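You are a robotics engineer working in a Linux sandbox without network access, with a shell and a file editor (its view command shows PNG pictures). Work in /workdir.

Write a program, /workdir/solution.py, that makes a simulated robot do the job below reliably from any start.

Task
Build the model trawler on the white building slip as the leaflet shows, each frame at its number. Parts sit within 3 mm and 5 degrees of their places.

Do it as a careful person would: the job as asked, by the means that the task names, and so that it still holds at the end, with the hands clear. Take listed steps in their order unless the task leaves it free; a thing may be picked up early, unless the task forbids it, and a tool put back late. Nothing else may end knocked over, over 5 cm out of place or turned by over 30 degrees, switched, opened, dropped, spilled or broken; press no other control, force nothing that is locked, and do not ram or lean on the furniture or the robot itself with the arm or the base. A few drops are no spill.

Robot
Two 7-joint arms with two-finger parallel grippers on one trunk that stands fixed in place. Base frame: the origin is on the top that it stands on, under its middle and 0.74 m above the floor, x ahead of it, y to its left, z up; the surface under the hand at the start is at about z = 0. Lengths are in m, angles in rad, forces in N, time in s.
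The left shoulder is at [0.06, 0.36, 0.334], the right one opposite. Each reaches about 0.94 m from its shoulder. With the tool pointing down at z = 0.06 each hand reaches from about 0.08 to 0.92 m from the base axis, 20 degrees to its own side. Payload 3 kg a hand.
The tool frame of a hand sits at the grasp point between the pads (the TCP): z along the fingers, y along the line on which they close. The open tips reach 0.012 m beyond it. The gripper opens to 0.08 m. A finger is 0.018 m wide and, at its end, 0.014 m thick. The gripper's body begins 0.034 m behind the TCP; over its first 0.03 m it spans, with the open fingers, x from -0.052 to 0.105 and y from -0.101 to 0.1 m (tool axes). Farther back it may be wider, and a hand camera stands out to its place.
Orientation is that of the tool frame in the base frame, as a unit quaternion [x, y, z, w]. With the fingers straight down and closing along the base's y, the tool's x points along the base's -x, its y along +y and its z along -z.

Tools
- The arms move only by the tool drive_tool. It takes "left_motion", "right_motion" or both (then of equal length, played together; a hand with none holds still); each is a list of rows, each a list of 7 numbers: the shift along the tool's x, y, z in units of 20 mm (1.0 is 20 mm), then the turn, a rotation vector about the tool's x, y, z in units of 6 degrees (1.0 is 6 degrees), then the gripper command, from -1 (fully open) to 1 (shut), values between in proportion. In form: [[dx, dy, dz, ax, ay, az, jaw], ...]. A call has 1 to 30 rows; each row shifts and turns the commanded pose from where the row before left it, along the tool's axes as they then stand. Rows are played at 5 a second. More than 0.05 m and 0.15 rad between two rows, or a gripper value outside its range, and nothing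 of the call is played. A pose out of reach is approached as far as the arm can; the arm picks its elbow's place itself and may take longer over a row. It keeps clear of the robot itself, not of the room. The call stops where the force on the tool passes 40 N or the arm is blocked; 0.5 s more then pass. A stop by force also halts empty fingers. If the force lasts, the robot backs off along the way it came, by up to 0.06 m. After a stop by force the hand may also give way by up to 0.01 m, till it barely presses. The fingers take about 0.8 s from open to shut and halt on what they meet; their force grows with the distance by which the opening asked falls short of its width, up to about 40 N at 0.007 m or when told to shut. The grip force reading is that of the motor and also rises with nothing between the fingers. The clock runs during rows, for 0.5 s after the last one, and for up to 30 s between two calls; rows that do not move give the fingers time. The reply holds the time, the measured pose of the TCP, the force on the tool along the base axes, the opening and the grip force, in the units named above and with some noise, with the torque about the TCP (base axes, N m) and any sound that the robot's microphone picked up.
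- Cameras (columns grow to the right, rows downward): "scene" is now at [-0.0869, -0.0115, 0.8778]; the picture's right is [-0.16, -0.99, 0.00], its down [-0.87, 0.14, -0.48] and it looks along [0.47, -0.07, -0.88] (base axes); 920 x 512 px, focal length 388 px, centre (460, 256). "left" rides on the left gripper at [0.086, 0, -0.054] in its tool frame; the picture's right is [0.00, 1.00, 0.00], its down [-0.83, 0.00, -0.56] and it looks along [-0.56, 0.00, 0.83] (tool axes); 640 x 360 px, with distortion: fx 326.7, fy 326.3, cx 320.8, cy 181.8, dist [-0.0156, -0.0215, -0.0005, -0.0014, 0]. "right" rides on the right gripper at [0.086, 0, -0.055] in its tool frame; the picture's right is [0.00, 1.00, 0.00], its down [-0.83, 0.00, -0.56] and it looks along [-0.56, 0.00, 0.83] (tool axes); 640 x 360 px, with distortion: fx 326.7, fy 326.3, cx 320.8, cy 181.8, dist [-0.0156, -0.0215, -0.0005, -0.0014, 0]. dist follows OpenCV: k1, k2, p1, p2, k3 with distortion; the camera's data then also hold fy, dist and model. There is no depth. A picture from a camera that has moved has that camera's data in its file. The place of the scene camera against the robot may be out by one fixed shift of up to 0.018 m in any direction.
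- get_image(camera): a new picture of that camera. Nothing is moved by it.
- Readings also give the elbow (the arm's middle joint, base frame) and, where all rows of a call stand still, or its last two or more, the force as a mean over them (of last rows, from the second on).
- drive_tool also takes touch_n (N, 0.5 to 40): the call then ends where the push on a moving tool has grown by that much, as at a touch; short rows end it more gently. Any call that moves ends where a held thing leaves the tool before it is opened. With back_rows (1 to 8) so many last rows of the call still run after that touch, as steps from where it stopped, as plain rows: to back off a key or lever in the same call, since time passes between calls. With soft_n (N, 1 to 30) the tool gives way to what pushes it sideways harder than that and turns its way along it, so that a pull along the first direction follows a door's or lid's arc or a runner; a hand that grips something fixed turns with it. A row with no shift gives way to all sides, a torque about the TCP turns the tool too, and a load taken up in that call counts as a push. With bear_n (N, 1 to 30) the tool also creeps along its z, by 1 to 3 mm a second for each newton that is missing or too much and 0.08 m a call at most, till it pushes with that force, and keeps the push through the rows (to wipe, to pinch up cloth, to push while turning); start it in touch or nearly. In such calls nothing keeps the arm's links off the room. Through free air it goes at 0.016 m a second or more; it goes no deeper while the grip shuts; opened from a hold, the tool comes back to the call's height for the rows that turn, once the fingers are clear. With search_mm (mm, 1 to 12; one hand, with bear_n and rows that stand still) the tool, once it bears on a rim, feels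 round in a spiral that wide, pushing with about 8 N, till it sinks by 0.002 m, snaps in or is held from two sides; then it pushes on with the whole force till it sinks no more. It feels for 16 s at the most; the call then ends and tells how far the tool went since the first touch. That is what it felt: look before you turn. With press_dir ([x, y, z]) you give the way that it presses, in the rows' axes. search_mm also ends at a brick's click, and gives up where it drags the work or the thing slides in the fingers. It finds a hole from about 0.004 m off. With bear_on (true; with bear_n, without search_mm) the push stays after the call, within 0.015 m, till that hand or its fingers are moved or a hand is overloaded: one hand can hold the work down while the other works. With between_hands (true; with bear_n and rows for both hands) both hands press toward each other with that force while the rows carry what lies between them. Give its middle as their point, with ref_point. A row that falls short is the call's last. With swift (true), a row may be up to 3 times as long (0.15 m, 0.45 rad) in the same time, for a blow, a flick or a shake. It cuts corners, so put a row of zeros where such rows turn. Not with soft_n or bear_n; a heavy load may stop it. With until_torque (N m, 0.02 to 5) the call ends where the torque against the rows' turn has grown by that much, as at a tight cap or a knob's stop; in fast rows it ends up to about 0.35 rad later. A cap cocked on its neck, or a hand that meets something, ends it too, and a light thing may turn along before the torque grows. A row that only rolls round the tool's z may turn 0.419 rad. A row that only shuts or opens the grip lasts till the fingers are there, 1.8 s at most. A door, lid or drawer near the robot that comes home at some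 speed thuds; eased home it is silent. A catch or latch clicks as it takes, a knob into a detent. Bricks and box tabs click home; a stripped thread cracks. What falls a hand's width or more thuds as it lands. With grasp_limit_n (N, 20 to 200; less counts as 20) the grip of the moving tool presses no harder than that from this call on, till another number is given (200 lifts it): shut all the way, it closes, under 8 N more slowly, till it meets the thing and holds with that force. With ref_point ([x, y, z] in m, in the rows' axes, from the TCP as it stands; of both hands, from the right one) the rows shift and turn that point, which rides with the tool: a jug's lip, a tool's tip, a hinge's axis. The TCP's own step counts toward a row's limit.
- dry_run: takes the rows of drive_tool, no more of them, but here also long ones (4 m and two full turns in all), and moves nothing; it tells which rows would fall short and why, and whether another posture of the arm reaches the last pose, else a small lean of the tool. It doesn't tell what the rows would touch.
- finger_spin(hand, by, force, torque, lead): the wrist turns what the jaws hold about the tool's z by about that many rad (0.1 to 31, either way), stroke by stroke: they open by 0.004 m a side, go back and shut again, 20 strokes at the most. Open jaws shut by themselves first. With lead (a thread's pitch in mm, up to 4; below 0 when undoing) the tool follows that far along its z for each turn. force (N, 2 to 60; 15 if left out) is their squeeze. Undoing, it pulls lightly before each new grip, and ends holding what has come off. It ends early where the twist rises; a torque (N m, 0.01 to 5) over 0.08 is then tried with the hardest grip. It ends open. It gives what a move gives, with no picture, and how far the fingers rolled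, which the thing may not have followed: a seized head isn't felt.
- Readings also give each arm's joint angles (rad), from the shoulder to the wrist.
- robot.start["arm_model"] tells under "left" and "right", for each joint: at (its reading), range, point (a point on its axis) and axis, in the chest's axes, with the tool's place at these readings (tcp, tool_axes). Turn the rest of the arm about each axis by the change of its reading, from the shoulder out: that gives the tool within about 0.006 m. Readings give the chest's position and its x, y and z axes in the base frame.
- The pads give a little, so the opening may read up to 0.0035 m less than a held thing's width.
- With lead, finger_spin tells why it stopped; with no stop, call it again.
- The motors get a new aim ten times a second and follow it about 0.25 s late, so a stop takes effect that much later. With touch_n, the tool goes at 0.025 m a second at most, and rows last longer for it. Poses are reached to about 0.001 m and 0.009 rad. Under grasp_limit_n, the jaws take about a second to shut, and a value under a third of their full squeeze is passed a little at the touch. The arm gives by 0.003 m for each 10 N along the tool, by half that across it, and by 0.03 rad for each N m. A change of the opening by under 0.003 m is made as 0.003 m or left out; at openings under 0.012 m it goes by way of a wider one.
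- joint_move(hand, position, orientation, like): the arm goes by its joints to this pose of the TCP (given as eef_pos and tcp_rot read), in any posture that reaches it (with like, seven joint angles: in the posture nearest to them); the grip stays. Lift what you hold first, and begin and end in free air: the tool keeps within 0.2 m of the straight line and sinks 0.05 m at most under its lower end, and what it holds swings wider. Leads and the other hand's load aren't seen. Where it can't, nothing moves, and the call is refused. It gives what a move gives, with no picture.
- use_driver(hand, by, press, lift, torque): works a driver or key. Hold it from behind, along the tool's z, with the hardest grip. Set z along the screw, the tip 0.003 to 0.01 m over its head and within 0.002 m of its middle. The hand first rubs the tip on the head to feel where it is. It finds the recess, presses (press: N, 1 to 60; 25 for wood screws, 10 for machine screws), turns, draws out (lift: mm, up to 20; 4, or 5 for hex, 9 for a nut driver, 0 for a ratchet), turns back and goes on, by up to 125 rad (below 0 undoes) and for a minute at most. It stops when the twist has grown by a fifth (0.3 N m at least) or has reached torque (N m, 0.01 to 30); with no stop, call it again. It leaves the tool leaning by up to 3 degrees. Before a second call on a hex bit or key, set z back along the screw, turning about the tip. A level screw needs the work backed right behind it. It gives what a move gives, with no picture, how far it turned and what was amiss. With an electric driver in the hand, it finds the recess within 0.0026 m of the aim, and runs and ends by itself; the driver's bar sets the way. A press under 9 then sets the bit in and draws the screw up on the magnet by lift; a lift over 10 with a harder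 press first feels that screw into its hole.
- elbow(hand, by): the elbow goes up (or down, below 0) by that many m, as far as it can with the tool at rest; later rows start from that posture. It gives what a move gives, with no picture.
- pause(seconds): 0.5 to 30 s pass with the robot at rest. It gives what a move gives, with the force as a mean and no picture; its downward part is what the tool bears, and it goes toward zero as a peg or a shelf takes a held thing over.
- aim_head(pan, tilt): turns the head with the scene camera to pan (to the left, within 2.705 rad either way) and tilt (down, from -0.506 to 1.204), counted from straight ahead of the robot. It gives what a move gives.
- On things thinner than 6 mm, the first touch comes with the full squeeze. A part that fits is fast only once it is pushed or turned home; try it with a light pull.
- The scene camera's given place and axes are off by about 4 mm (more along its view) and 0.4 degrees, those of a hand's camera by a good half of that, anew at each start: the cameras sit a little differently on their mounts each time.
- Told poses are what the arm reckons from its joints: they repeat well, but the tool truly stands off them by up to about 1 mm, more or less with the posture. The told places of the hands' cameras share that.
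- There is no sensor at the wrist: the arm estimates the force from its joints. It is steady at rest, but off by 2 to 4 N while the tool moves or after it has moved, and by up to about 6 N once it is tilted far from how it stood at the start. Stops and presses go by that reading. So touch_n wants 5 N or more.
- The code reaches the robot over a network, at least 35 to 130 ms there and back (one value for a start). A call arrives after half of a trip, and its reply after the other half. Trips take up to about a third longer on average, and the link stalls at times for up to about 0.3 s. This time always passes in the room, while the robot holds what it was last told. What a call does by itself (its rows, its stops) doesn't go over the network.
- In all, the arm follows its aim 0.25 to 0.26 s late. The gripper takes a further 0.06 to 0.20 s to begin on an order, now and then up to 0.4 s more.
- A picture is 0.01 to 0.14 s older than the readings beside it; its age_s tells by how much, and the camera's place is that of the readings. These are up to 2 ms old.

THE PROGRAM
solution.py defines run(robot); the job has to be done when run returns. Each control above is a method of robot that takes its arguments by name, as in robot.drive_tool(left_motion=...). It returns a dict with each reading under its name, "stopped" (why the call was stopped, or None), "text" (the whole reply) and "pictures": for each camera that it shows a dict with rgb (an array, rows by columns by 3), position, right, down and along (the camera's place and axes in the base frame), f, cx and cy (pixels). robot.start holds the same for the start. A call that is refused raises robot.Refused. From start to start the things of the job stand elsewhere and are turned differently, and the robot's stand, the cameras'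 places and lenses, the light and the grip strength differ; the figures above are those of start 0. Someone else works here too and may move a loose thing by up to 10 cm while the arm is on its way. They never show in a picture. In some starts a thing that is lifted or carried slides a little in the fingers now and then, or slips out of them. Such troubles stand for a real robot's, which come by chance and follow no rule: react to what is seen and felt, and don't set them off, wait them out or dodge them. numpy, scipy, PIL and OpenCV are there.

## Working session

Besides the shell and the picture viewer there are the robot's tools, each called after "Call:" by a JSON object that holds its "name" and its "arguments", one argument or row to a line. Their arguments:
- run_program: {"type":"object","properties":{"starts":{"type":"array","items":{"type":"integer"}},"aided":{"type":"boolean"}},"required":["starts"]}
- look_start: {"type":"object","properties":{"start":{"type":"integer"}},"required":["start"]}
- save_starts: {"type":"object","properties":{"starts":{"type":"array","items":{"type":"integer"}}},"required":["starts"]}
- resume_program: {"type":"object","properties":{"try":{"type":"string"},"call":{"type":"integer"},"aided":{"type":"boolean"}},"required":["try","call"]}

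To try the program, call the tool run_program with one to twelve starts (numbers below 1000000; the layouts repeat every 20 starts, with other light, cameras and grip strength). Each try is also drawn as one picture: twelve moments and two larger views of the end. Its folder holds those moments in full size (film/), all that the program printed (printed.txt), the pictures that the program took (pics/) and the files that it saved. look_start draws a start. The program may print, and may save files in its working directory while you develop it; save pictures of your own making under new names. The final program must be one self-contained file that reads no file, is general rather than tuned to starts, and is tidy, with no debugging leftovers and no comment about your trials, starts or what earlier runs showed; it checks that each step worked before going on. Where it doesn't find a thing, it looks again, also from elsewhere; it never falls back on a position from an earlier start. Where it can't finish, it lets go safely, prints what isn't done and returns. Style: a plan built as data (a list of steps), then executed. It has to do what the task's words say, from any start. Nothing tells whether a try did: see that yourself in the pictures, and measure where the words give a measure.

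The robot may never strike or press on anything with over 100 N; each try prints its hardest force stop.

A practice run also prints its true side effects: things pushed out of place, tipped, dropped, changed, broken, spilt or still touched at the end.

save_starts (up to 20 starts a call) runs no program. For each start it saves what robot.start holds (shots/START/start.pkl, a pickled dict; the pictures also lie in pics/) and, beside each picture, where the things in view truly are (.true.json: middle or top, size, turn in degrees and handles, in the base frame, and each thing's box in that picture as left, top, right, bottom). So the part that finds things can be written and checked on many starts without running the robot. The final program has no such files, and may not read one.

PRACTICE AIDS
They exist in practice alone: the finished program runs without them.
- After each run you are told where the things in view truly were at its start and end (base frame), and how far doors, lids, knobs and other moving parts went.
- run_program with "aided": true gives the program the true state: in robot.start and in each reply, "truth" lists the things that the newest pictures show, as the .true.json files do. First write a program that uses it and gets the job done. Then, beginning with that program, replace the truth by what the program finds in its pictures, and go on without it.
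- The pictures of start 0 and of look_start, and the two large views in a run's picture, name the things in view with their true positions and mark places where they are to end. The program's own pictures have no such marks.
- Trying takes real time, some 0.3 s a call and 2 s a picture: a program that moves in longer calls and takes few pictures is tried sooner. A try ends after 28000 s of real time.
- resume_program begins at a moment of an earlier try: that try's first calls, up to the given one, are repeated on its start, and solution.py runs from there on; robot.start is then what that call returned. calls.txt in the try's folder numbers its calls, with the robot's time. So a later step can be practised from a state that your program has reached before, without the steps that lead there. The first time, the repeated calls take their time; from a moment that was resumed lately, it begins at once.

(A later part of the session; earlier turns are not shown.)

```bash
cd /workdir/runs; for r in 033_* 028_* 026_* 025_*; do [ -f $r/log.txt ] && { echo $r; grep "IDENT board" $r/log.txt | head -2 | tr -s ' ' | cut -c1-140; }; done 2>/dev/null | head -120
```

```text
033_start1007
#4 t7 IDENT board 0.6s s0.86 m0.77 n357 [356.9 91.1 10. ] yaw -90.0 tilt 0.2 | s0.87 m0.77 n357 [357. 91.1 10. ] yaw 89.9 tilt 0.2 | s0.30 m
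#31 t47 IDENT board 3.3s s0.94 m0.73 n2599 [356.6 90.5 9.9] yaw -89.9 tilt 0.2 | s0.93 m0.73 n2584 [356.6 90.5 9.9] yaw -89.9 tilt 0.2 | s0.
033_start1011
#4 t7 IDENT board 0.7s s0.90 m0.78 n346 [360. 88.9 10. ] yaw -90.0 tilt 0.1 | s0.90 m0.78 n347 [360.1 89. 10. ] yaw -90.0 tilt 0.1 | s0.51 m
#30 t45 IDENT board 3.4s s0.86 m0.73 n2567 [357.2 90.3 10.2] yaw -89.9 tilt 0.1 | s0.86 m0.73 n2568 [357.2 90.3 10.2] yaw -89.9 tilt 0.1 | s
033_start1014
#5 t7 IDENT board 0.5s s0.32 m0.79 n339 [318.9 37.8 10. ] yaw -84.3 tilt 0.0 | s0.27 m0.75 n334 [357. 68.1 10. ] yaw -83.5 tilt 0.0 | s0.26 
#31 t45 IDENT board 3.6s s0.87 m0.74 n2548 [356.5 39.6 10. ] yaw -89.9 tilt 0.1 | s0.87 m0.74 n2561 [356.5 39.6 10. ] yaw 90.1 tilt 0.1 | s0
033_start1019
#4 t6 IDENT board 0.6s s0.99 m0.79 n348 [ 359.6 -108.7 10. ] yaw -89.8 tilt 0.1 | s0.99 m0.79 n348 [ 359.6 -108.7 10. ] yaw 90.2 tilt 0.1 | 
#30 t44 IDENT board 3.5s s0.81 m0.73 n2558 [ 357.1 -109.9 10.1] yaw -90.0 tilt 0.0 | s0.79 m0.73 n2574 [ 357. -109.8 10.1] yaw -89.9 tilt 0.
033_start205
#6 t8 IDENT board 0.6s s0.92 m0.79 n354 [357.9 85.9 10. ] yaw -90.0 tilt 0.1 | s0.92 m0.79 n354 [357.9 85.9 10. ] yaw -90.0 tilt 0.1 | s0.29
#32 t46 IDENT board 3.4s s0.93 m0.73 n2516 [357.1 90.8 10. ] yaw -89.9 tilt 0.0 | s0.93 m0.73 n2522 [357.1 90.8 10. ] yaw 90.1 tilt 0.0 | s0
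033_start208
#4 t6 IDENT board 0.6s s0.23 m0.82 n358 [276. -84.1 10. ] yaw 74.1 tilt 0.0 | s0.22 m0.82 n357 [275.7 -84.3 10. ] yaw -105.9 tilt 0.0 | s0.2
#31 t50 IDENT board 0.6s s0.61 m0.75 n288 [357.5 8.3 10. ] yaw -89.8 tilt 0.1 | s0.21 m0.78 n301 [312.5 21.8 10. ] yaw 72.8 tilt 0.0 | s0.21
033_start210
#4 t7 IDENT board 0.7s s0.85 m0.77 n352 [357.8 94.4 10. ] yaw -90.1 tilt 0.1 | s0.85 m0.77 n352 [357.8 94.5 10. ] yaw -90.1 tilt 0.1 | s0.26
#31 t46 IDENT board 3.8s s0.90 m0.73 n2556 [357.3 90.2 9.9] yaw -89.9 tilt 0.1 | s0.88 m0.73 n2543 [357.3 90.2 9.9] yaw -89.9 tilt 0.1 | s0.
033_start212
#4 t6 IDENT board 0.6s s0.87 m0.77 n293 [356.4 -10.2 10. ] yaw -90.1 tilt 0.1 | s0.63 m0.76 n299 [356.4 30.3 10. ] yaw -90.2 tilt 0.0 | s0.6
#30 t44 IDENT board 3.6s s0.79 m0.73 n2529 [356.5 -9.7 10.1] yaw -90.0 tilt 0.1 | s0.80 m0.73 n2523 [356.5 -9.7 10.1] yaw -90.0 tilt 0.1 | s
033_start213
#4 t5 IDENT board 0.6s s0.98 m0.78 n349 [ 357.7 -109.6 10. ] yaw -89.9 tilt 0.0 | s0.98 m0.78 n346 [ 357.8 -109.7 10. ] yaw 90.2 tilt 0.1 | 
#30 t45 IDENT board 3.9s s0.95 m0.73 n2609 [ 357. -110.3 10. ] yaw -90.0 tilt 0.0 | s0.95 m0.73 n2603 [ 357. -110.3 10.1] yaw -90.0 tilt 0.0
033_start215
#4 t6 IDENT board 0.7s s0.96 m0.77 n342 [357.1 -66.5 10. ] yaw -89.8 tilt 0.1 | s0.96 m0.77 n340 [357.1 -66.6 10. ] yaw 90.2 tilt 0.1 | s0.2
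#30 t46 IDENT board 3.5s s0.95 m0.73 n2619 [356.6 -59.7 9.9] yaw -90.0 tilt 0.0 | s0.95 m0.73 n2617 [356.6 -59.7 9.9] yaw -90.0 tilt 0.0 | s
033_start216
#4 t7 IDENT board 0.6s s0.89 m0.78 n311 [355.7 38.2 10. ] yaw -89.9 tilt 0.2 | s0.88 m0.78 n310 [355.7 38. 10. ] yaw 90.1 tilt 0.2 | s0.23 m
#30 t44 IDENT board 3.4s s0.89 m0.73 n2542 [357.3 40.6 10.1] yaw -90.0 tilt 0.1 | s0.90 m0.73 n2540 [357.3 40.6 10.1] yaw -90.0 tilt 0.1 | s
033_start217
#4 t6 IDENT board 0.6s s0.90 m0.78 n344 [357.5 90.2 10. ] yaw -90.1 tilt 0.1 | s0.90 m0.78 n345 [357.5 90.4 10. ] yaw -90.1 tilt 0.0 | s0.90
#31 t44 IDENT board 3.5s s0.83 m0.73 n2616 [357.2 89.8 9.9] yaw -90.0 tilt 0.1 | s0.83 m0.73 n2608 [357.1 89.8 9.9] yaw -90.0 tilt 0.1 | s0.
028_start1002
#4 t7 IDENT board 0.5s s0.91 m0.78 n357 [356.8 90.2 10. ] yaw -90.3 tilt 0.1 | s0.91 m0.78 n357 [356.8 90.2 10. ] yaw -90.3 tilt 0.1 | s0.91
#31 t44 IDENT board 3.5s s0.72 m0.73 n2617 [356.4 90.1 10.1] yaw -90.0 tilt 0.0 | s0.72 m0.73 n2615 [356.3 90.1 10.1] yaw -90.0 tilt 0.0 | s
028_start1006
#4 t6 IDENT board 0.5s s0.93 m0.79 n327 [350.6 94.8 10. ] yaw -90.0 tilt 0.3 | s0.93 m0.79 n328 [350.6 94.8 10. ] yaw 90.0 tilt 0.3 | s0.93 
#31 t45 IDENT board 3.9s s0.93 m0.75 n2528 [357.3 90.2 9.9] yaw -90.0 tilt 0.1 | s0.94 m0.75 n2553 [357.2 90.1 9.9] yaw -90.0 tilt 0.1 | s0.
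028_start1007
#4 t7 IDENT board 0.5s s0.71 m0.76 n345 [357.5 110.8 10. ] yaw -90.0 tilt 0.1 | s0.25 m0.76 n350 [355. 103. 10.] yaw -84.9 tilt 0.0 | s0.24 
#31 t46 IDENT board 3.8s s0.88 m0.72 n2539 [356.8 90.1 10.1] yaw -89.9 tilt 0.1 | s0.89 m0.72 n2549 [356.8 90.1 10.1] yaw 90.1 tilt 0.1 | s0
028_start1011
#4 t6 IDENT board 0.5s s0.89 m0.78 n332 [360.3 88.9 10. ] yaw -90.0 tilt 0.1 | s0.73 m0.78 n337 [360.3 106.8 10. ] yaw -90.0 tilt 0.1 | s0.2
#29 t42 IDENT board 3.7s s0.85 m0.73 n2503 [357.3 90.1 10.2] yaw -89.9 tilt 0.1 | s0.85 m0.73 n2515 [357.3 90.1 10.2] yaw -89.9 tilt 0.0 | s
028_start1018
#4 t6 IDENT board 0.6s s0.58 m0.77 n294 [355.6 11.7 10. ] yaw -90.4 tilt 0.1 | s0.29 m0.77 n312 [343.8 -23.7 10. ] yaw -82.8 tilt 0.0 | s0.2
#29 t42 IDENT board 3.7s s0.89 m0.74 n2529 [357.2 -10. 10. ] yaw -90.0 tilt 0.1 | s0.90 m0.74 n2528 [357.2 -10. 10. ] yaw 90.0 tilt 0.1 | s0
028_start1019
#3 t5 IDENT board 0.5s s1.00 m0.79 n346 [ 359.2 -108.8 10. ] yaw -89.8 tilt 0.1 | s1.00 m0.79 n347 [ 359.2 -108.9 10. ] yaw 90.2 tilt 0.1 | 
#30 t45 IDENT board 3.6s s0.88 m0.76 n2343 [ 356.9 -110. 10.1] yaw 90.0 tilt 0.2 | s0.84 m0.76 n2349 [ 356.6 -110.1 10.1] yaw -90.0 tilt 0.2
026_start101
#3 t5 IDENT board 0.6s s0.24 m0.80 n335 [271.8 22. 10. ] yaw -106.1 tilt 0.0 | s0.22 m0.78 n318 [297. 25.9 10. ] yaw 75.8 tilt 0.1 | s0.21 m
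#29 t43 IDENT board 3.5s s0.92 m0.72 n2308 [356.8 -9.4 9.7] yaw -89.9 tilt 0.1 | s0.92 m0.72 n2264 [356.8 -9.4 9.7] yaw -89.9 tilt 0.1 | s0.
026_start102
#4 t6 IDENT board 0.6s s0.89 m0.78 n357 [357. 91.2 10. ] yaw -89.8 tilt 0.1 | s0.89 m0.78 n358 [357. 91.2 10. ] yaw 90.2 tilt 0.1 | s0.57 m0
#31 t45 IDENT board 3.8s s0.89 m0.73 n2557 [357.2 90.5 10. ] yaw -90.0 tilt 0.0 | s0.90 m0.73 n2534 [357.2 90.5 10. ] yaw -90.0 tilt 0.0 | s
026_start103
#4 t6 IDENT board 0.7s s0.96 m0.78 n355 [356.4 92.1 10. ] yaw -90.2 tilt 0.0 | s0.96 m0.78 n355 [356.4 92.1 10. ] yaw -90.2 tilt 0.0 | s0.28
#29 t43 IDENT board 3.9s s0.81 m0.74 n2604 [356.9 90.3 10. ] yaw -90.0 tilt 0.1 | s0.80 m0.74 n2601 [357. 90.3 10.1] yaw -90.0 tilt 0.1 | s0
026_start105
#3 t5 IDENT board 0.7s s0.26 m0.86 n394 [257.7 91.3 10. ] yaw -86.4 tilt 0.0 | s0.25 m0.85 n391 [259.3 91.5 10. ] yaw 94.0 tilt 0.0 | s0.23 
#28 t44 IDENT board 3.8s s0.92 m0.73 n2563 [356.5 89.3 9.9] yaw -90.0 tilt 0.2 | s0.92 m0.73 n2571 [356.5 89.3 9.9] yaw -90.0 tilt 0.2 | s0.
026_start108
#3 t5 IDENT board 0.6s s0.71 m0.76 n339 [357.9 64.7 10. ] yaw 90.5 tilt 0.1 | s0.44 m0.88 n370 [245.3 65.4 10. ] yaw 89.0 tilt 0.0 | s0.22 m
#28 t41 IDENT board 3.7s s0.88 m0.73 n2310 [357.6 -9.9 10.3] yaw -89.9 tilt 0.1 | s0.89 m0.73 n2250 [357.7 -9.7 10.3] yaw -89.9 tilt 0.0 | s
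026_start110
#3 t6 IDENT board 0.6s s0.34 m0.85 n388 [271.2 114.9 10. ] yaw 94.2 tilt 0.0 | s0.22 m0.80 n378 [309.5 102.4 10. ] yaw -80.1 tilt 0.0 | s0.1
#30 t45 IDENT board 3.7s s0.97 m0.74 n2593 [357.7 90. 9.9] yaw -90.0 tilt 0.0 | s0.97 m0.74 n2594 [357.7 90. 9.9] yaw -90.0 tilt 0.0 | s0.97
026_start112
#3 t5 IDENT board 0.6s s0.73 m0.78 n292 [358.2 -6.4 10. ] yaw -89.9 tilt 0.1 | s0.72 m0.78 n293 [358.3 -5.7 10. ] yaw -89.9 tilt 0.0 | s0.34
#28 t43 IDENT board 3.6s s0.84 m0.73 n2524 [357.2 -10.2 10.2] yaw -89.9 tilt 0.1 | s0.84 m0.73 n2518 [357.2 -10.2 10.2] yaw -90.0 tilt 0.1 |
026_start113
#3 t5 IDENT board 0.6s s1.00 m0.79 n344 [ 357.3 -108.7 10. ] yaw -90.0 tilt 0.1 | s0.22 m0.79 n375 [ 292.4 -107.9 10. ] yaw -104.5 tilt 0.0 
#28 t42 IDENT board 3.7s s0.92 m0.73 n2398 [ 357.3 -109.8 9.9] yaw -89.9 tilt 0.2 | s0.88 m0.73 n2462 [ 357.5 -109.7 10. ] yaw -89.9 tilt 0.
026_start115
#3 t5 IDENT board 0.6s s0.18 m0.77 n327 [326.1 -35.7 10. ] yaw -103.3 tilt 0.0 | s0.17 m0.78 n320 [306.3 -14.3 10. ] yaw -105.6 tilt 0.0 | s
#28 t44 IDENT board 3.7s s0.84 m0.73 n2548 [357.1 -58.7 9.9] yaw -90.0 tilt 0.1 | s0.81 m0.73 n2537 [357.1 -58.8 9.9] yaw -90.0 tilt 0.1 | s
026_start116
#4 t6 IDENT board 0.6s s0.87 m0.76 n315 [356.3 40.8 10. ] yaw 90.1 tilt 0.1 | s0.23 m0.84 n354 [258.5 33.3 10. ] yaw 94.4 tilt 0.0 | s0.23 m
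#29 t43 IDENT board 3.5s s0.91 m0.73 n2559 [356.6 39.3 9.8] yaw -90.0 tilt 0.0 | s0.91 m0.73 n2539 [356.6 39.3 9.8] yaw -90.0 tilt 0.0 | s0.
026_start117
#3 t5 IDENT board 0.7s s0.91 m0.78 n353 [358.9 87.6 10. ] yaw -90.0 tilt 0.4 | s0.92 m0.78 n352 [358.9 87.5 10. ] yaw -90.0 tilt 0.4 | s0.25
#28 t43 IDENT board 3.8s s0.88 m0.73 n2625 [356.4 90.4 9.8] yaw -90.0 tilt 0.1 | s0.87 m0.73 n2583 [356.4 90.4 9.8] yaw -90.0 tilt 0.2 | s0.
026_start26
#4 t6 IDENT board 0.7s s0.92 m0.79 n355 [351.8 93.9 10. ] yaw -89.9 tilt 0.2 | s0.91 m0.78 n356 [351.8 94. 10. ] yaw 90.1 tilt 0.2 | s0.24 m
#31 t46 IDENT board 3.6s s0.92 m0.74 n2538 [357.3 90.2 9.8] yaw -90.0 tilt 0.0 | s0.93 m0.74 n2538 [357.3 90.2 9.8] yaw 90.0 tilt 0.0 | s0.9
025_start20
```

```bash
cd /workdir/dev; cat src/20_vision.py src/30_search.py
```

```text
# ------------------------------------------------------------------ vision

NEAR = 8.0  # nothing nearer to the lens is drawn


def clipped(corners):
    """The part of a polygon (camera axes) that lies beyond NEAR."""
    kept = []
    for a, b in zip(corners, np.roll(corners, -1, 0)):
        if a[2] >= NEAR:
            kept.append(a)
        if (a[2] >= NEAR) != (b[2] >= NEAR):
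            kept.append(a + (b - a) * (NEAR - a[2]) / (b[2] - a[2]))
    return np.array(kept)


class Camera:
    """What is learnt about one hand camera: its true place on its mount and its colour cast."""

    def __init__(self):
        self.offset = np.eye(4)
        self.casts = []

    @property
    def cast(self):
        return np.median(self.casts[:6], axis=0)


class Lens:
    """A pinhole camera that can draw things."""

    def __init__(self, place, focal, centre, size):
        self.told, self.fingers = place, []
        self.focal, self.centre, self.size = np.array(focal), np.array(centre), np.array(size)

    @property
    def pose(self):
        return self.told

    def pixels(self, points):
        """Picture places of points in camera axes."""
        return points[..., :2] / np.maximum(points[..., 2:], 1e-3) * self.focal + self.centre

    def inside(self, px, margin=0):
        return ((px >= margin) & (px <= self.size - 1 - margin)).all(-1)

    def shows(self, shape, T):
        return self.inside(self.pixels(apply(inv(self.pose) @ T, shape.outline))).mean() > 0.15

    def index(self, px):
        px = np.clip(np.rint(px), 0, self.size - 1).astype(np.intp)
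        return px[..., 1], px[..., 0]

    def render(self, things, under=None):
        """Inverse depth, paint and face number of each pixel, drawn over an earlier rendering if one is given."""
        if under is None:
            shape = tuple(self.size[::-1])
            under = np.zeros(shape, np.float32), np.full(shape, UNKNOWN, np.int8), np.zeros(shape, np.int32)
            things = self.fingers + list(things)
        nearness, paints, faces = (layer.copy() for layer in under)
        number = faces.max()
        for thing in things:
            T = inv(self.pose) @ thing.pose
            corners, starts, normals = thing.shape.table[:3]
            corners, normals = apply(T, corners), normals @ T[:3, :3].T
            offsets = (corners[starts[:-1]] * normals).sum(1)
            for i in np.flatnonzero(offsets < -1e-3):
                polygon = corners[starts[i]:starts[i + 1]]
                if polygon[:, 2].min() < NEAR:
                    polygon = clipped(polygon)
                    if len(polygon) < 3:
                        continue
                px = self.pixels(polygon)
                low = np.maximum(np.floor(px.min(0)), 0).astype(int)
                high = np.minimum(np.ceil(px.max(0)) + 1, self.size).astype(int)
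                if (high <= low).any():
                    continue
                mask = np.zeros(tuple((high - low)[::-1]), np.uint8)
                cv2.fillPoly(mask, [np.rint((px - low) * 16).astype(np.int32)], 1, shift=4)
                slope = normals[i] / offsets[i]
                x, y = ((np.arange(low[k], high[k]) - self.centre[k]) / self.focal[k] * slope[k] for k in (0, 1))
                near = np.clip(y[:, None] + x + slope[2], 1 / polygon[:, 2].max(), 1 / polygon[:, 2].min())
                window = np.s_[low[1]:high[1], low[0]:high[0]]
                front = (mask > 0) & (near > nearness[window])
                nearness[window][front] = near[front]
                paints[window][front] = thing.shape.faces[i][2]
                faces[window][front] = number + 1 + i
            number += len(normals)
        return nearness, paints, faces


class View(Lens):
    """One undistorted picture from a hand camera."""

    def __init__(self, picture, camera, hand_pose, opening):
        axes = Rotation.from_matrix(np.array([picture[k] for k in ("right", "down", "along")], float).T)
        rgb = np.asarray(picture["rgb"], np.float32)
        super().__init__(pose(np.array(picture["position"]) * 1000, axes.as_matrix()),
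                         (picture["f"], picture.get("fy", picture["f"])), (picture["cx"], picture["cy"]),
                         rgb.shape[1::-1])
        self.camera, self.hand_pose = camera, hand_pose
        K = np.array([[self.focal[0], 0, self.centre[0]], [0, self.focal[1], self.centre[1]], [0, 0, 1]])
        maps = cv2.initUndistortRectifyMap(K, np.array(picture.get("dist", [0] * 5), float), None, K,
                                           tuple(self.size), cv2.CV_32FC1)
        self.rgb = np.clip(cv2.remap(rgb, *maps, cv2.INTER_CUBIC, borderMode=cv2.BORDER_REPLICATE), 0, 255)
        self.fingers = fingers_at(hand_pose, opening)
        tint = self._tint()[::3, ::3].reshape(-1, 3)
        grey = tint[np.abs(tint[:, :2]).max(1) < 0.22]
        if len(grey) > 100:
            camera.casts.append(np.median(grey[grey[:, 2] >= np.median(grey[:, 2]), :2], axis=0))

    def _tint(self):
        logs = np.log(cv2.GaussianBlur(self.rgb, (0, 0), 0.7) + 4)
        return np.dstack([logs[..., 0] - logs[..., 1], logs[..., 2] - logs[..., 1], logs.mean(2)])

    @property
    def pose(self):
        return self.told @ self.camera.offset

    @cached_property
    def tint(self):
        """Tints without the colour cast; brightness against white, judged by the lightest pixels or the mat."""
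        tint = self._tint() - np.float32([*self.camera.cast, 0])
        mat = tint[..., 2][np.abs(tint[..., :2] - np.mean(PAINTS["mat"][:2], 0)).max(2) < 0.05]
        tint[..., 2] -= max(np.percentile(tint[..., 2], 97), np.percentile(mat, 75) + 0.6 if len(mat) > 5000 else 0)
        return tint

    @cached_property
    def misfit(self):
        """For each paint, how much worse than the best paint it fits each pixel; last, an unknown paint."""
        a, b, light = self.tint.transpose(2, 0, 1).copy()
        costs = []
        for (a0, b0), (a1, b1), radius, dark, bright in PAINTS.values():
            da, db = a1 - a0, b1 - b0
            share = np.clip(((a - a0) * da + (b - b0) * db) / (da * da + db * db), 0, 1)
            off = ((a - a0 - share * da) ** 2 + (b - b0 - share * db) ** 2) / radius ** 2
            costs.append(3 * np.log1p((off + ((light - np.clip(light, dark, bright)) / 0.15) ** 2) / 4))
        costs = np.array(costs)
        costs -= costs.min(0)
        return np.concatenate([costs, np.full_like(costs[:1], 1.0)]).astype(np.float16)

    def edge_points(self, thing, layers):
        """Points on the thing's visible edges (camera axes), their picture normals and the paints on both sides."""
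        T = inv(self.pose) @ thing.pose
        corners, starts, normals, ends, sides, sharp = thing.shape.table
        facing = ((apply(T, corners[starts[:-1]]) * (normals @ T[:3, :3].T)).sum(1) < 0)[sides]
        ends = apply(T, ends[(facing[:, 0] != facing[:, 1]) | (facing[:, 0] & sharp)])
        length = np.linalg.norm(ends[:, 1] - ends[:, 0], axis=1)
        counts = np.ceil(length * self.focal[0] / np.maximum(ends[..., 2].min(1), 40) / 2).astype(int)
        edge = np.repeat(np.arange(len(ends)), counts)
        share = (np.arange(len(edge)) - np.repeat(np.cumsum(counts) - counts, counts) + 0.5) / counts[edge]
        along = (ends[:, 1] - ends[:, 0])[edge]
        points = ends[edge, 0] + share[:, None] * along
        px = self.pixels(points)
        step = self.pixels(points + along / counts[edge, None] * 0.01) - px
        travelled = np.cumsum(np.minimum(np.linalg.norm(step, axis=1) * 100, 4)) // 4
        across = unit(step)[:, ::-1] * (1, -1)
        nearness, paints, faces = layers
        a, b = self.index(px - 1.6 * across), self.index(px + 1.6 * across)
        behind = 1 / np.maximum(np.minimum.reduce([nearness[a], nearness[b], nearness[self.index(px)]]), 1e-6)
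        hidden = points[:, 2] > 1 / np.maximum(nearness[self.index(px)], 1e-6) + 10
        keep = (np.diff(travelled, prepend=-1) > 0) & (points[:, 2] > NEAR) & self.inside(px, 3)
        keep &= (faces[a] != faces[b]) & (points[:, 2] < behind + 1.0) & ~hidden
        return points[keep], across[keep], paints[a][keep], paints[b][keep]

    def profiles(self, px, across, paint_a, paint_b, reach):
        """Across each edge point, in half pixels: the picture's slope and how much it looks like that edge."""
        steps = np.arange(-2 * reach - 4, 2 * reach + 5) / 2
        line = px[:, None] + steps[:, None] * across[:, None]
        beside = across[:, None, ::-1] * (1, -1)
        rgb = sum(cv2.remap(self.rgb, *np.float32(line + k * beside).transpose(2, 0, 1), cv2.INTER_LINEAR,
                            borderMode=cv2.BORDER_REPLICATE) for k in (-1.2, 0, 1.2)) / 3
        opponent = rgb @ np.float32([[0.2, 1, 0], [0.2, -1, -1], [0.2, 0, 1]])
        slope = np.linalg.norm(gaussian_filter1d(opponent, 1.4, axis=1, order=1), axis=2)
        contrast = slope / (gaussian_filter1d(rgb.mean(2), 4, axis=1) + 25)
        ridge = slope / (maximum_filter1d(slope, 7, axis=1) + 1e-6)
        index = self.index(line)
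        like_a, like_b = (np.exp(-0.5 * self.misfit[(paint[:, None], *index)].astype(np.float32))
                          for paint in (paint_a, paint_b))

        def gate(like, like_other, paint, other, side):
            here, there = (np.s_[:, :-8], np.s_[:, 8:])[::side]
            known = (paint != UNKNOWN)[:, None]
            open_side = 1 - 0.6 * like_other[here] * (other != UNKNOWN)[:, None]
            return 0.15 + 0.85 * np.where(known, like[here], open_side)

        gates = gate(like_a, like_b, paint_a, paint_b, 1) * gate(like_b, like_a, paint_b, paint_a, -1)
        score = (contrast ** 2 / (contrast ** 2 + 0.012 ** 2) * ridge ** 4)[:, 4:-4] * gates
        return slope[:, 4:-4], score * self.inside(line[:, 4:-4], 1)

    def jacobian(self, points, across, frame):
        """Pixels that edge points move across their edges per mm and degree of a nudge in the given frame."""
        F = inv(self.pose) @ frame
        lens = across * self.focal / points[:, 2:]
        push = np.c_[lens, -(lens * points[:, :2]).sum(1) / points[:, 2]]
        return np.c_[push @ F[:3, :3], np.radians(np.cross(points - F[:3, 3], push) @ F[:3, :3])]


def best_shift(J, slope, score, start, spread):
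    """The parameters, with a prior around zero, that lay the edge points best on the edges in their profiles.

    The profiles were taken at `start`. Also returns the share of the points that found an edge,
    in which those count more that tell more about the parameters.
    """
    count, width = score.shape
    reach, rows = (width - 1) / 4, np.arange(count)
    J, start = J * spread, start / spread
    weight = min(1.0, 40 / count)

    def cell(x):
        return np.clip(np.rint(((x - start) @ J.T + reach) * 2), 0, width - 1).astype(np.intp)

    crowd = start[None]
    for blur in (reach / 2, reach / 3, reach / 5, 0.9, 0.6):
        merit = np.log(0.1 + gaussian_filter1d(maximum_filter1d(score, 1 + 2 * int(blur), axis=1), blur, axis=1))
        merit[:, [0, -1]] = np.log(0.1)
        stride = np.linalg.cholesky(np.linalg.inv(np.eye(len(start)) + J.T @ J / count / blur ** 2))
        crowd = np.vstack([crowd, crowd[RNG.integers(len(crowd), size=700)]
                           + RNG.normal(size=(700, len(start))) @ stride.T * RNG.uniform(0.2, 1, (700, 1))])
        total = weight * merit[rows, cell(crowd)].sum(1) - (crowd ** 2).sum(1) / 2
        crowd = crowd[np.argsort(-total)[:12]]
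    x = crowd[0]
    peaks = np.pad((slope[:, 1:-1] >= slope[:, :-2]) & (slope[:, 1:-1] > slope[:, 2:]), ((0, 0), (1, 1)))
    places = np.arange(width) / 2 - reach
    for blur in (1.0, 0.8, 0.6, 0.6, 0.6):
        expected = J @ (x - start)
        pull = score * peaks / (1 + ((places - expected[:, None]) / blur) ** 2) ** 2
        k = np.clip(pull.argmax(1), 1, width - 2)
        before, top, after = slope[rows, k - 1], slope[rows, k], slope[rows, k + 1]
        found = places[k] + np.clip((after - before) / (4 * (2 * top - before - after) + 1e-9), -0.3, 0.3)
        w = pull[rows, k] * weight / 0.5 ** 2
        information = np.eye(len(x)) + J.T @ (J * w[:, None])
        x = np.linalg.solve(information, J.T @ (w * (found + J @ start)))
    support = np.minimum(1, 2.5 * score[rows, k]) * peaks[rows, k] * (np.abs(found - J @ (x - start)) < 1.2)
    leverage = (J @ np.linalg.inv(np.eye(len(x)) + J.T @ J) * J).sum(1)
    return x * spread, float(np.average(support, weights=leverage + leverage.mean() / 2))


@dataclass
class Fit:
    pose: np.ndarray
    change: np.ndarray = field(default_factory=lambda: np.zeros(6))
    support: float = 0.0    # share of the expected edges that the pictures show
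    match: float = 0.0      # how well the pixels have the expected paints, 0 to 1
    points: int = 0
    square: bool = False    # it was taken to lie flat in one of its rests

    @property
    def merit(self):
        return (self.support + 0.06 * self.square) * math.sqrt(self.match)

    @property
    def sound(self):
        return self.support > 0.42 and self.match > 0.48 and self.points >= 30


def edge_evidence(view, things, under, reach):
    """Edge points of the things in one view with their normals and profiles; None if too few show."""
    layers = view.render(things, under)
    points, across, a, b = (np.concatenate(x) for x in zip(*(view.edge_points(t, layers) for t in things)))
    if len(points) < 6:
        return None
    pick = RNG.permutation(len(points))[:700]
    points, across = points[pick], across[pick]
    return (points, across, *view.profiles(view.pixels(points), across, a[pick], b[pick], reach))


def paint_match(views, unders, things):
    """How well the things' paints show where they should: the mean over the paints, the worst counted twice."""
    sums = np.zeros((2, UNKNOWN + 1))
    for view, under in zip(views, unders):
        _, paints, faces = view.render(things, under)
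        rows, columns = np.nonzero(faces > under[2].max())
        paint = paints[rows, columns]
        around = view.index(np.c_[columns, rows] + np.array([[(0, 0)], [(1, 0)], [(-1, 0)], [(0, 1)], [(0, -1)]]))
        like = np.exp(-0.5 * view.misfit[(paint, *around)].astype(np.float32).min(0))
        sums += [np.bincount(paint, w, UNKNOWN + 1) for w in (like, None)]
    shown = sums[1, :UNKNOWN] >= 25
    if not shown.any():
        return 0.0
    shares = sums[0, :UNKNOWN][shown] / sums[1, :UNKNOWN][shown]
    return float(np.r_[shares, shares.min()].mean())


def fit(things, views, scene, frame, spread, reaches=(12, 5, 3)):
    """Moves the things as one body, by a nudge of `frame` within `spread`, onto their edges in the views.

    The scene holds what else is known to stand there. The result's pose is that of the moved frame.
    """
    spread = np.maximum(np.asarray(spread, float), 1e-3)
    unders = [view.render(scene) for view in views]
    x, result = np.zeros(6), Fit(frame)

    def moved():
        return [Thing(t.shape, frame @ nudge(x) @ inv(frame) @ t.pose) for t in things]

    for reach in reaches:
        pivot = pose(apply(frame, x[:3]), frame[:3, :3])
        seen = [(view, edge_evidence(view, moved(), under, reach)) for view, under in zip(views, unders)]
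        seen = [(view.jacobian(e[0], e[1], pivot), e[2], e[3]) for view, e in seen if e]
        if not seen:
            return Fit(frame)
        x, support = best_shift(*(np.concatenate(column) for column in zip(*seen)), x, spread)
        result = Fit(frame @ nudge(x), x, support, points=sum(len(J) for J, _, _ in seen))
    result.match = paint_match(views, unders, moved())
    return result


def calibrate(camera, views, slip, scene):
    """Finds the camera's true place on its mount from views of the slip; returns the slip's pose for that hand."""
    spread = np.array([3, 3, 3, 0.3, 0.3, 0.3, 6, 6, 0.5, 0.15, 0.1, 1.5])
    start, x = slip.pose, np.zeros(12)
    for reach in (16, 8, 4, 3):
        camera.offset, here = nudge(x[:6]), Thing(slip.shape, start @ nudge(x[6:]))
        seen = [(view, edge_evidence(view, [here], view.render(scene), reach)) for view in views]
        seen = [(np.c_[-view.jacobian(e[0], e[1], view.pose), view.jacobian(e[0], e[1], here.pose)], e[2], e[3])
                for view, e in seen if e]
        x, support = best_shift(*(np.concatenate(column) for column in zip(*seen)), x, spread)
    camera.offset = nudge(x[:6])
    return start @ nudge(x[6:]), support


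# ------------------------------------------------------------------ search

def discord(view, layers, bare):
    """How badly each pixel agrees with a rendering; `bare` is that figure where the rendering shows nothing."""
    _, paints, faces = layers
    known = np.where(paints == UNKNOWN, 0, np.take_along_axis(view.misfit, paints[None].astype(np.intp), 0)[0])
    return np.where(faces > 0, known, bare).astype(np.float32)


def gain(thing, views, scene):
    """How much better the pixels that the thing covers are explained with it than without it."""
    total, count = 0.0, 1
    for view in views:
        without = view.render(scene)
        layers = view.render([thing], without)
        covered = layers[2] > without[2].max()
        before, after = (np.minimum(discord(view, x, view.misfit[PAINT_NO["white"]]), 5) for x in (without, layers))
        total += (before - after)[covered].sum()
        count += covered.sum()
    return total / count


class Evidence:
    """How much better than the known scene each of a shape's paints explains the pixels of one view."""

    def __init__(self, view, shape, scene):
        self.view, self.shape = view, shape
        layers = view.render(scene)
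        self.nearness = layers[0]
        paints, self.layer = np.unique(shape.dabs[2], return_inverse=True)
        misfit = view.misfit[paints].astype(np.float32)
        table_or_robot = np.minimum(view.misfit[PAINT_NO["white" if scene else "mat"]], view.misfit[PAINT_NO["black"]] + 1)
        gains = np.clip((discord(view, layers, table_or_robot) - misfit) / 3, -1, 1)
        self.gains = self.sharp = np.minimum(gains, np.maximum(1.3 - misfit / 3, -1))

    def blur(self, px):
        self.gains = np.array([cv2.GaussianBlur((g + cv2.dilate(g, np.ones((1 + 2 * round(px),) * 2))) / 2, (0, 0), px)
                               for g in self.sharp])
        return self

    def score(self, guesses):
        points, normals, _, weights = self.shape.dabs
        T = np.float32(inv(self.view.pose) @ guesses)
        x, y, z = (T[:, k, :3] @ np.float32(points.T) + T[:, k, 3:] for k in range(3))
        facing = -(np.einsum("ni,nij->nj", T[:, :3, 3], T[:, :3, :3]) @ np.float32(normals.T)
                   + np.float32((points * normals).sum(1))) / np.sqrt(x * x + y * y + z * z)
        z = np.maximum(z, NEAR)
        (fx, fy), (cx, cy), (width, height) = self.view.focal.tolist(), self.view.centre.tolist(), self.view.size
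        column, row = (x / z * fx + cx + 0.5).astype(np.int32), (y / z * fy + cy + 0.5).astype(np.int32)
        shown = (facing > 0) & (column > 0) & (column < width) & (row > 0) & (row < height)
        cell = (row * width + column) * shown
        shown &= self.nearness.ravel()[cell] * (z - 4) < 1
        return (self.gains.ravel()[cell + self.layer * width * height] * facing * shown) @ weights

    def guesses(self, count, rests, floors):
        """Poses that put a point of the shape on a pixel of its paint."""
        points, normals, _, _ = self.shape.dabs
        eye = self.view.pose[:3, 3]
        found = []
        for layer, gain in enumerate(self.sharp):
            blobs = cv2.connectedComponents(np.uint8(gain > 0.4))[1]
            rows, columns = np.nonzero(blobs)
            if len(rows) < 4:
                continue
            sizes = np.bincount(blobs[rows, columns])[blobs[rows, columns]]
            chances = np.minimum(sizes / 30, np.sqrt(30 / sizes))
            n = 2 * count // len(self.sharp)
            pick = RNG.choice(len(rows), n, p=chances / chances.sum())
            rays = np.c_[(np.c_[columns[pick], rows[pick]] - self.view.centre) / self.view.focal, np.ones(n)]
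            rays = rays @ self.view.pose[:3, :3].T
            tilts = RNG.normal(size=(n, 3)) * 14 * (RNG.random((n, 1)) < (0.3 if len(rests) > 1 else 0))
            R = from_rotvec(tilts) @ from_rotvec(RNG.uniform(0, 360, (n, 1)) * EZ) @ RNG.choice(rests, n)
            dab = RNG.choice(np.flatnonzero(self.layer == layer), n)
            anchors = np.einsum("nij,nj->ni", R, points[dab])
            heights = RNG.choice(floors, n) + anchors[:, 2] - (R[:, 2] @ self.shape.table[0].T).min(1)
            places = eye + rays * ((heights - eye[2]) / np.minimum(rays[:, 2], -0.05))[:, None] - anchors
            found.append(poses(places, R)[np.einsum("nij,nj,ni->n", R, normals[dab], rays) < 0])
        return found


def apart(shape, A, B):
    """How far the shape's points lie from one pose (or many) to another, at most."""
    points = np.c_[shape.dabs[0][::9], np.ones(20)]
    return np.linalg.norm((A - B) @ points.T, axis=-2).max(-1)


def distinct(shape, guesses, scores, count, spacing):
    """The best guesses that lie apart from one another."""
    order, kept = np.argsort(-scores)[:1500], []
    while len(order) and len(kept) < count:
        kept.append(order[0])
        order = order[apart(shape, guesses[order], guesses[order[0]]) > spacing]
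    return guesses[kept], scores[kept]


def varied(shape, guesses, count, stride, level):
    """For each guess, itself and random neighbours about `stride` away; most of them stay level."""
    base = np.repeat(guesses, count, 0)
    n = len(base)
    step = RNG.normal(size=(n, 6)) * RNG.uniform(0.2, 1.2, (n, 1)) * stride * (RNG.random((n, 6)) < 0.6)
    step[::count] = 0
    extents = np.ptp(shape.outline, axis=0) / 2
    R = base[:, :3, :3]
    shift = np.einsum("nij,nj->ni", R, step[:, :3] * np.sqrt(np.maximum(extents / 25, 1)))
    turn = np.einsum("nij,nj->ni", R, np.degrees(step[:, 3:]) / np.maximum(np.sqrt(extents @ extents - extents ** 2), 12))
    flat = RNG.random(n) < (1 if level else 0.5)
    shift[flat, 2], turn[flat, :2] = 0, 0
    turned = from_rotvec(turn) @ R
    return poses(base[:, :3, 3] + shift + (R - turned) @ shape.middle, turned)


def search(shape, views, scene, rests, floors, allowed, hints):
    """Likely poses of the shape with their scores, the best first.

    It lies in one of the `rests`, turned any way, with its lowest point at one of the heights `floors`.
    """
    evidence = [Evidence(view, shape, scene) for view in views]
    seeds = [g for e in evidence for g in e.guesses(9000 // len(views), rests, floors)]
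    guesses = np.concatenate(seeds + [np.reshape(hints, (-1, 4, 4))])
    guesses = guesses[allowed(guesses)]
    if not len(guesses):
        return []

    def score(guesses):
        sunk = np.maximum(min(floors) - 3 - (guesses[:, 2, :3] @ shape.dabs[0][::4].T).min(1) - guesses[:, 2, 3], 0)
        return sum(e.score(guesses) for e in evidence) - 0.02 * sunk - 9.0 * ~allowed(guesses)

    quarter_turns = [pose(shape.middle, rot(EZ, a)) @ pose(-shape.middle) for a in (90, 180, 270)]
    for blur, count, stride in ((2.5, 48, 5), (1.5, 16, 3), (0.7, 8, 1.5)):
        for e in evidence:
            e.blur(blur)
        guesses, scores = distinct(shape, guesses, score(guesses), count, 2 * stride + 3)
        guesses = np.concatenate([guesses, guesses[0] @ quarter_turns])
        for _ in range(6):
            brood = varied(shape, guesses, 900 // len(guesses), stride, len(rests) == 1).reshape(len(guesses), -1, 4, 4)
            scores = score(brood.reshape(-1, 4, 4)).reshape(brood.shape[:2])
            guesses, scores = brood[np.arange(len(brood)), scores.argmax(1)], scores.max(1)
    return list(zip(*distinct(shape, guesses, scores, 5, 6)))


def fit_one(shape, start, views, scene, spread, reaches=(12, 5, 3), axes=np.eye(3)):
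    """Fits one shape by a nudge about its middle, along the given axes."""
    frame = pose(apply(start, shape.middle), axes)
    result = fit([Thing(shape, start)], views, scene, frame, spread, reaches)
    result.pose = result.pose @ inv(frame) @ start
    return result


def settled(shape, T, rests, floors):
    """The pose laid square in the nearest rest, and on the nearest floor if that is close."""
    up = max((T[:3, :3] @ rest[2] for rest in rests), key=lambda v: v[2])
    T = turned(T, turn_onto(up, EZ), apply(T, shape.middle))
    drop = min(apply(T, shape.outline)[:, 2].min() - np.array(floors), key=abs)
    return shifted(T, -drop * EZ) if abs(drop) < 7 else T


def anywhere(guesses):
    return np.ones(len(guesses), bool)


def identify(shape, views, scene, rests, floors, allowed=anywhere, hints=(), perches=()):
    """Fits of the shape to its likely places in the views, the best first. Perches are floors for it upright only."""
    guesses = search(shape, views, scene, rests, [*floors, *perches], allowed, hints)
    slack = max(3.0, shape.radius / 30)
    ranked = []
    for guess, score in guesses:
        if score < 0.4 * guesses[0][1] or score <= 0:
            break
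        near = [v for v in views if v.shows(shape, guess)]
        start = settled(shape, guess, rests, [*floors, *perches] if guess[2, 2] > 0.9 else floors)
        best = fit_one(shape, start, near, scene, (slack, slack, 0.4, 0.3, 0.3, 4))
        best.square = True
        if len(rests) > 1:
            free = fit_one(shape, guess, near, scene, (slack, slack, 3, 5, 5, 5))
            leans = free.pose[2, :3] @ best.pose[2, :3] < math.cos(math.radians(3))
            if free.merit > best.merit and (leans or not best.sound):
                best = free
        ranked.append((best.merit * math.sqrt(score), best))
    return [best for _, best in sorted(ranked, key=lambda entry: -entry[0])]
```

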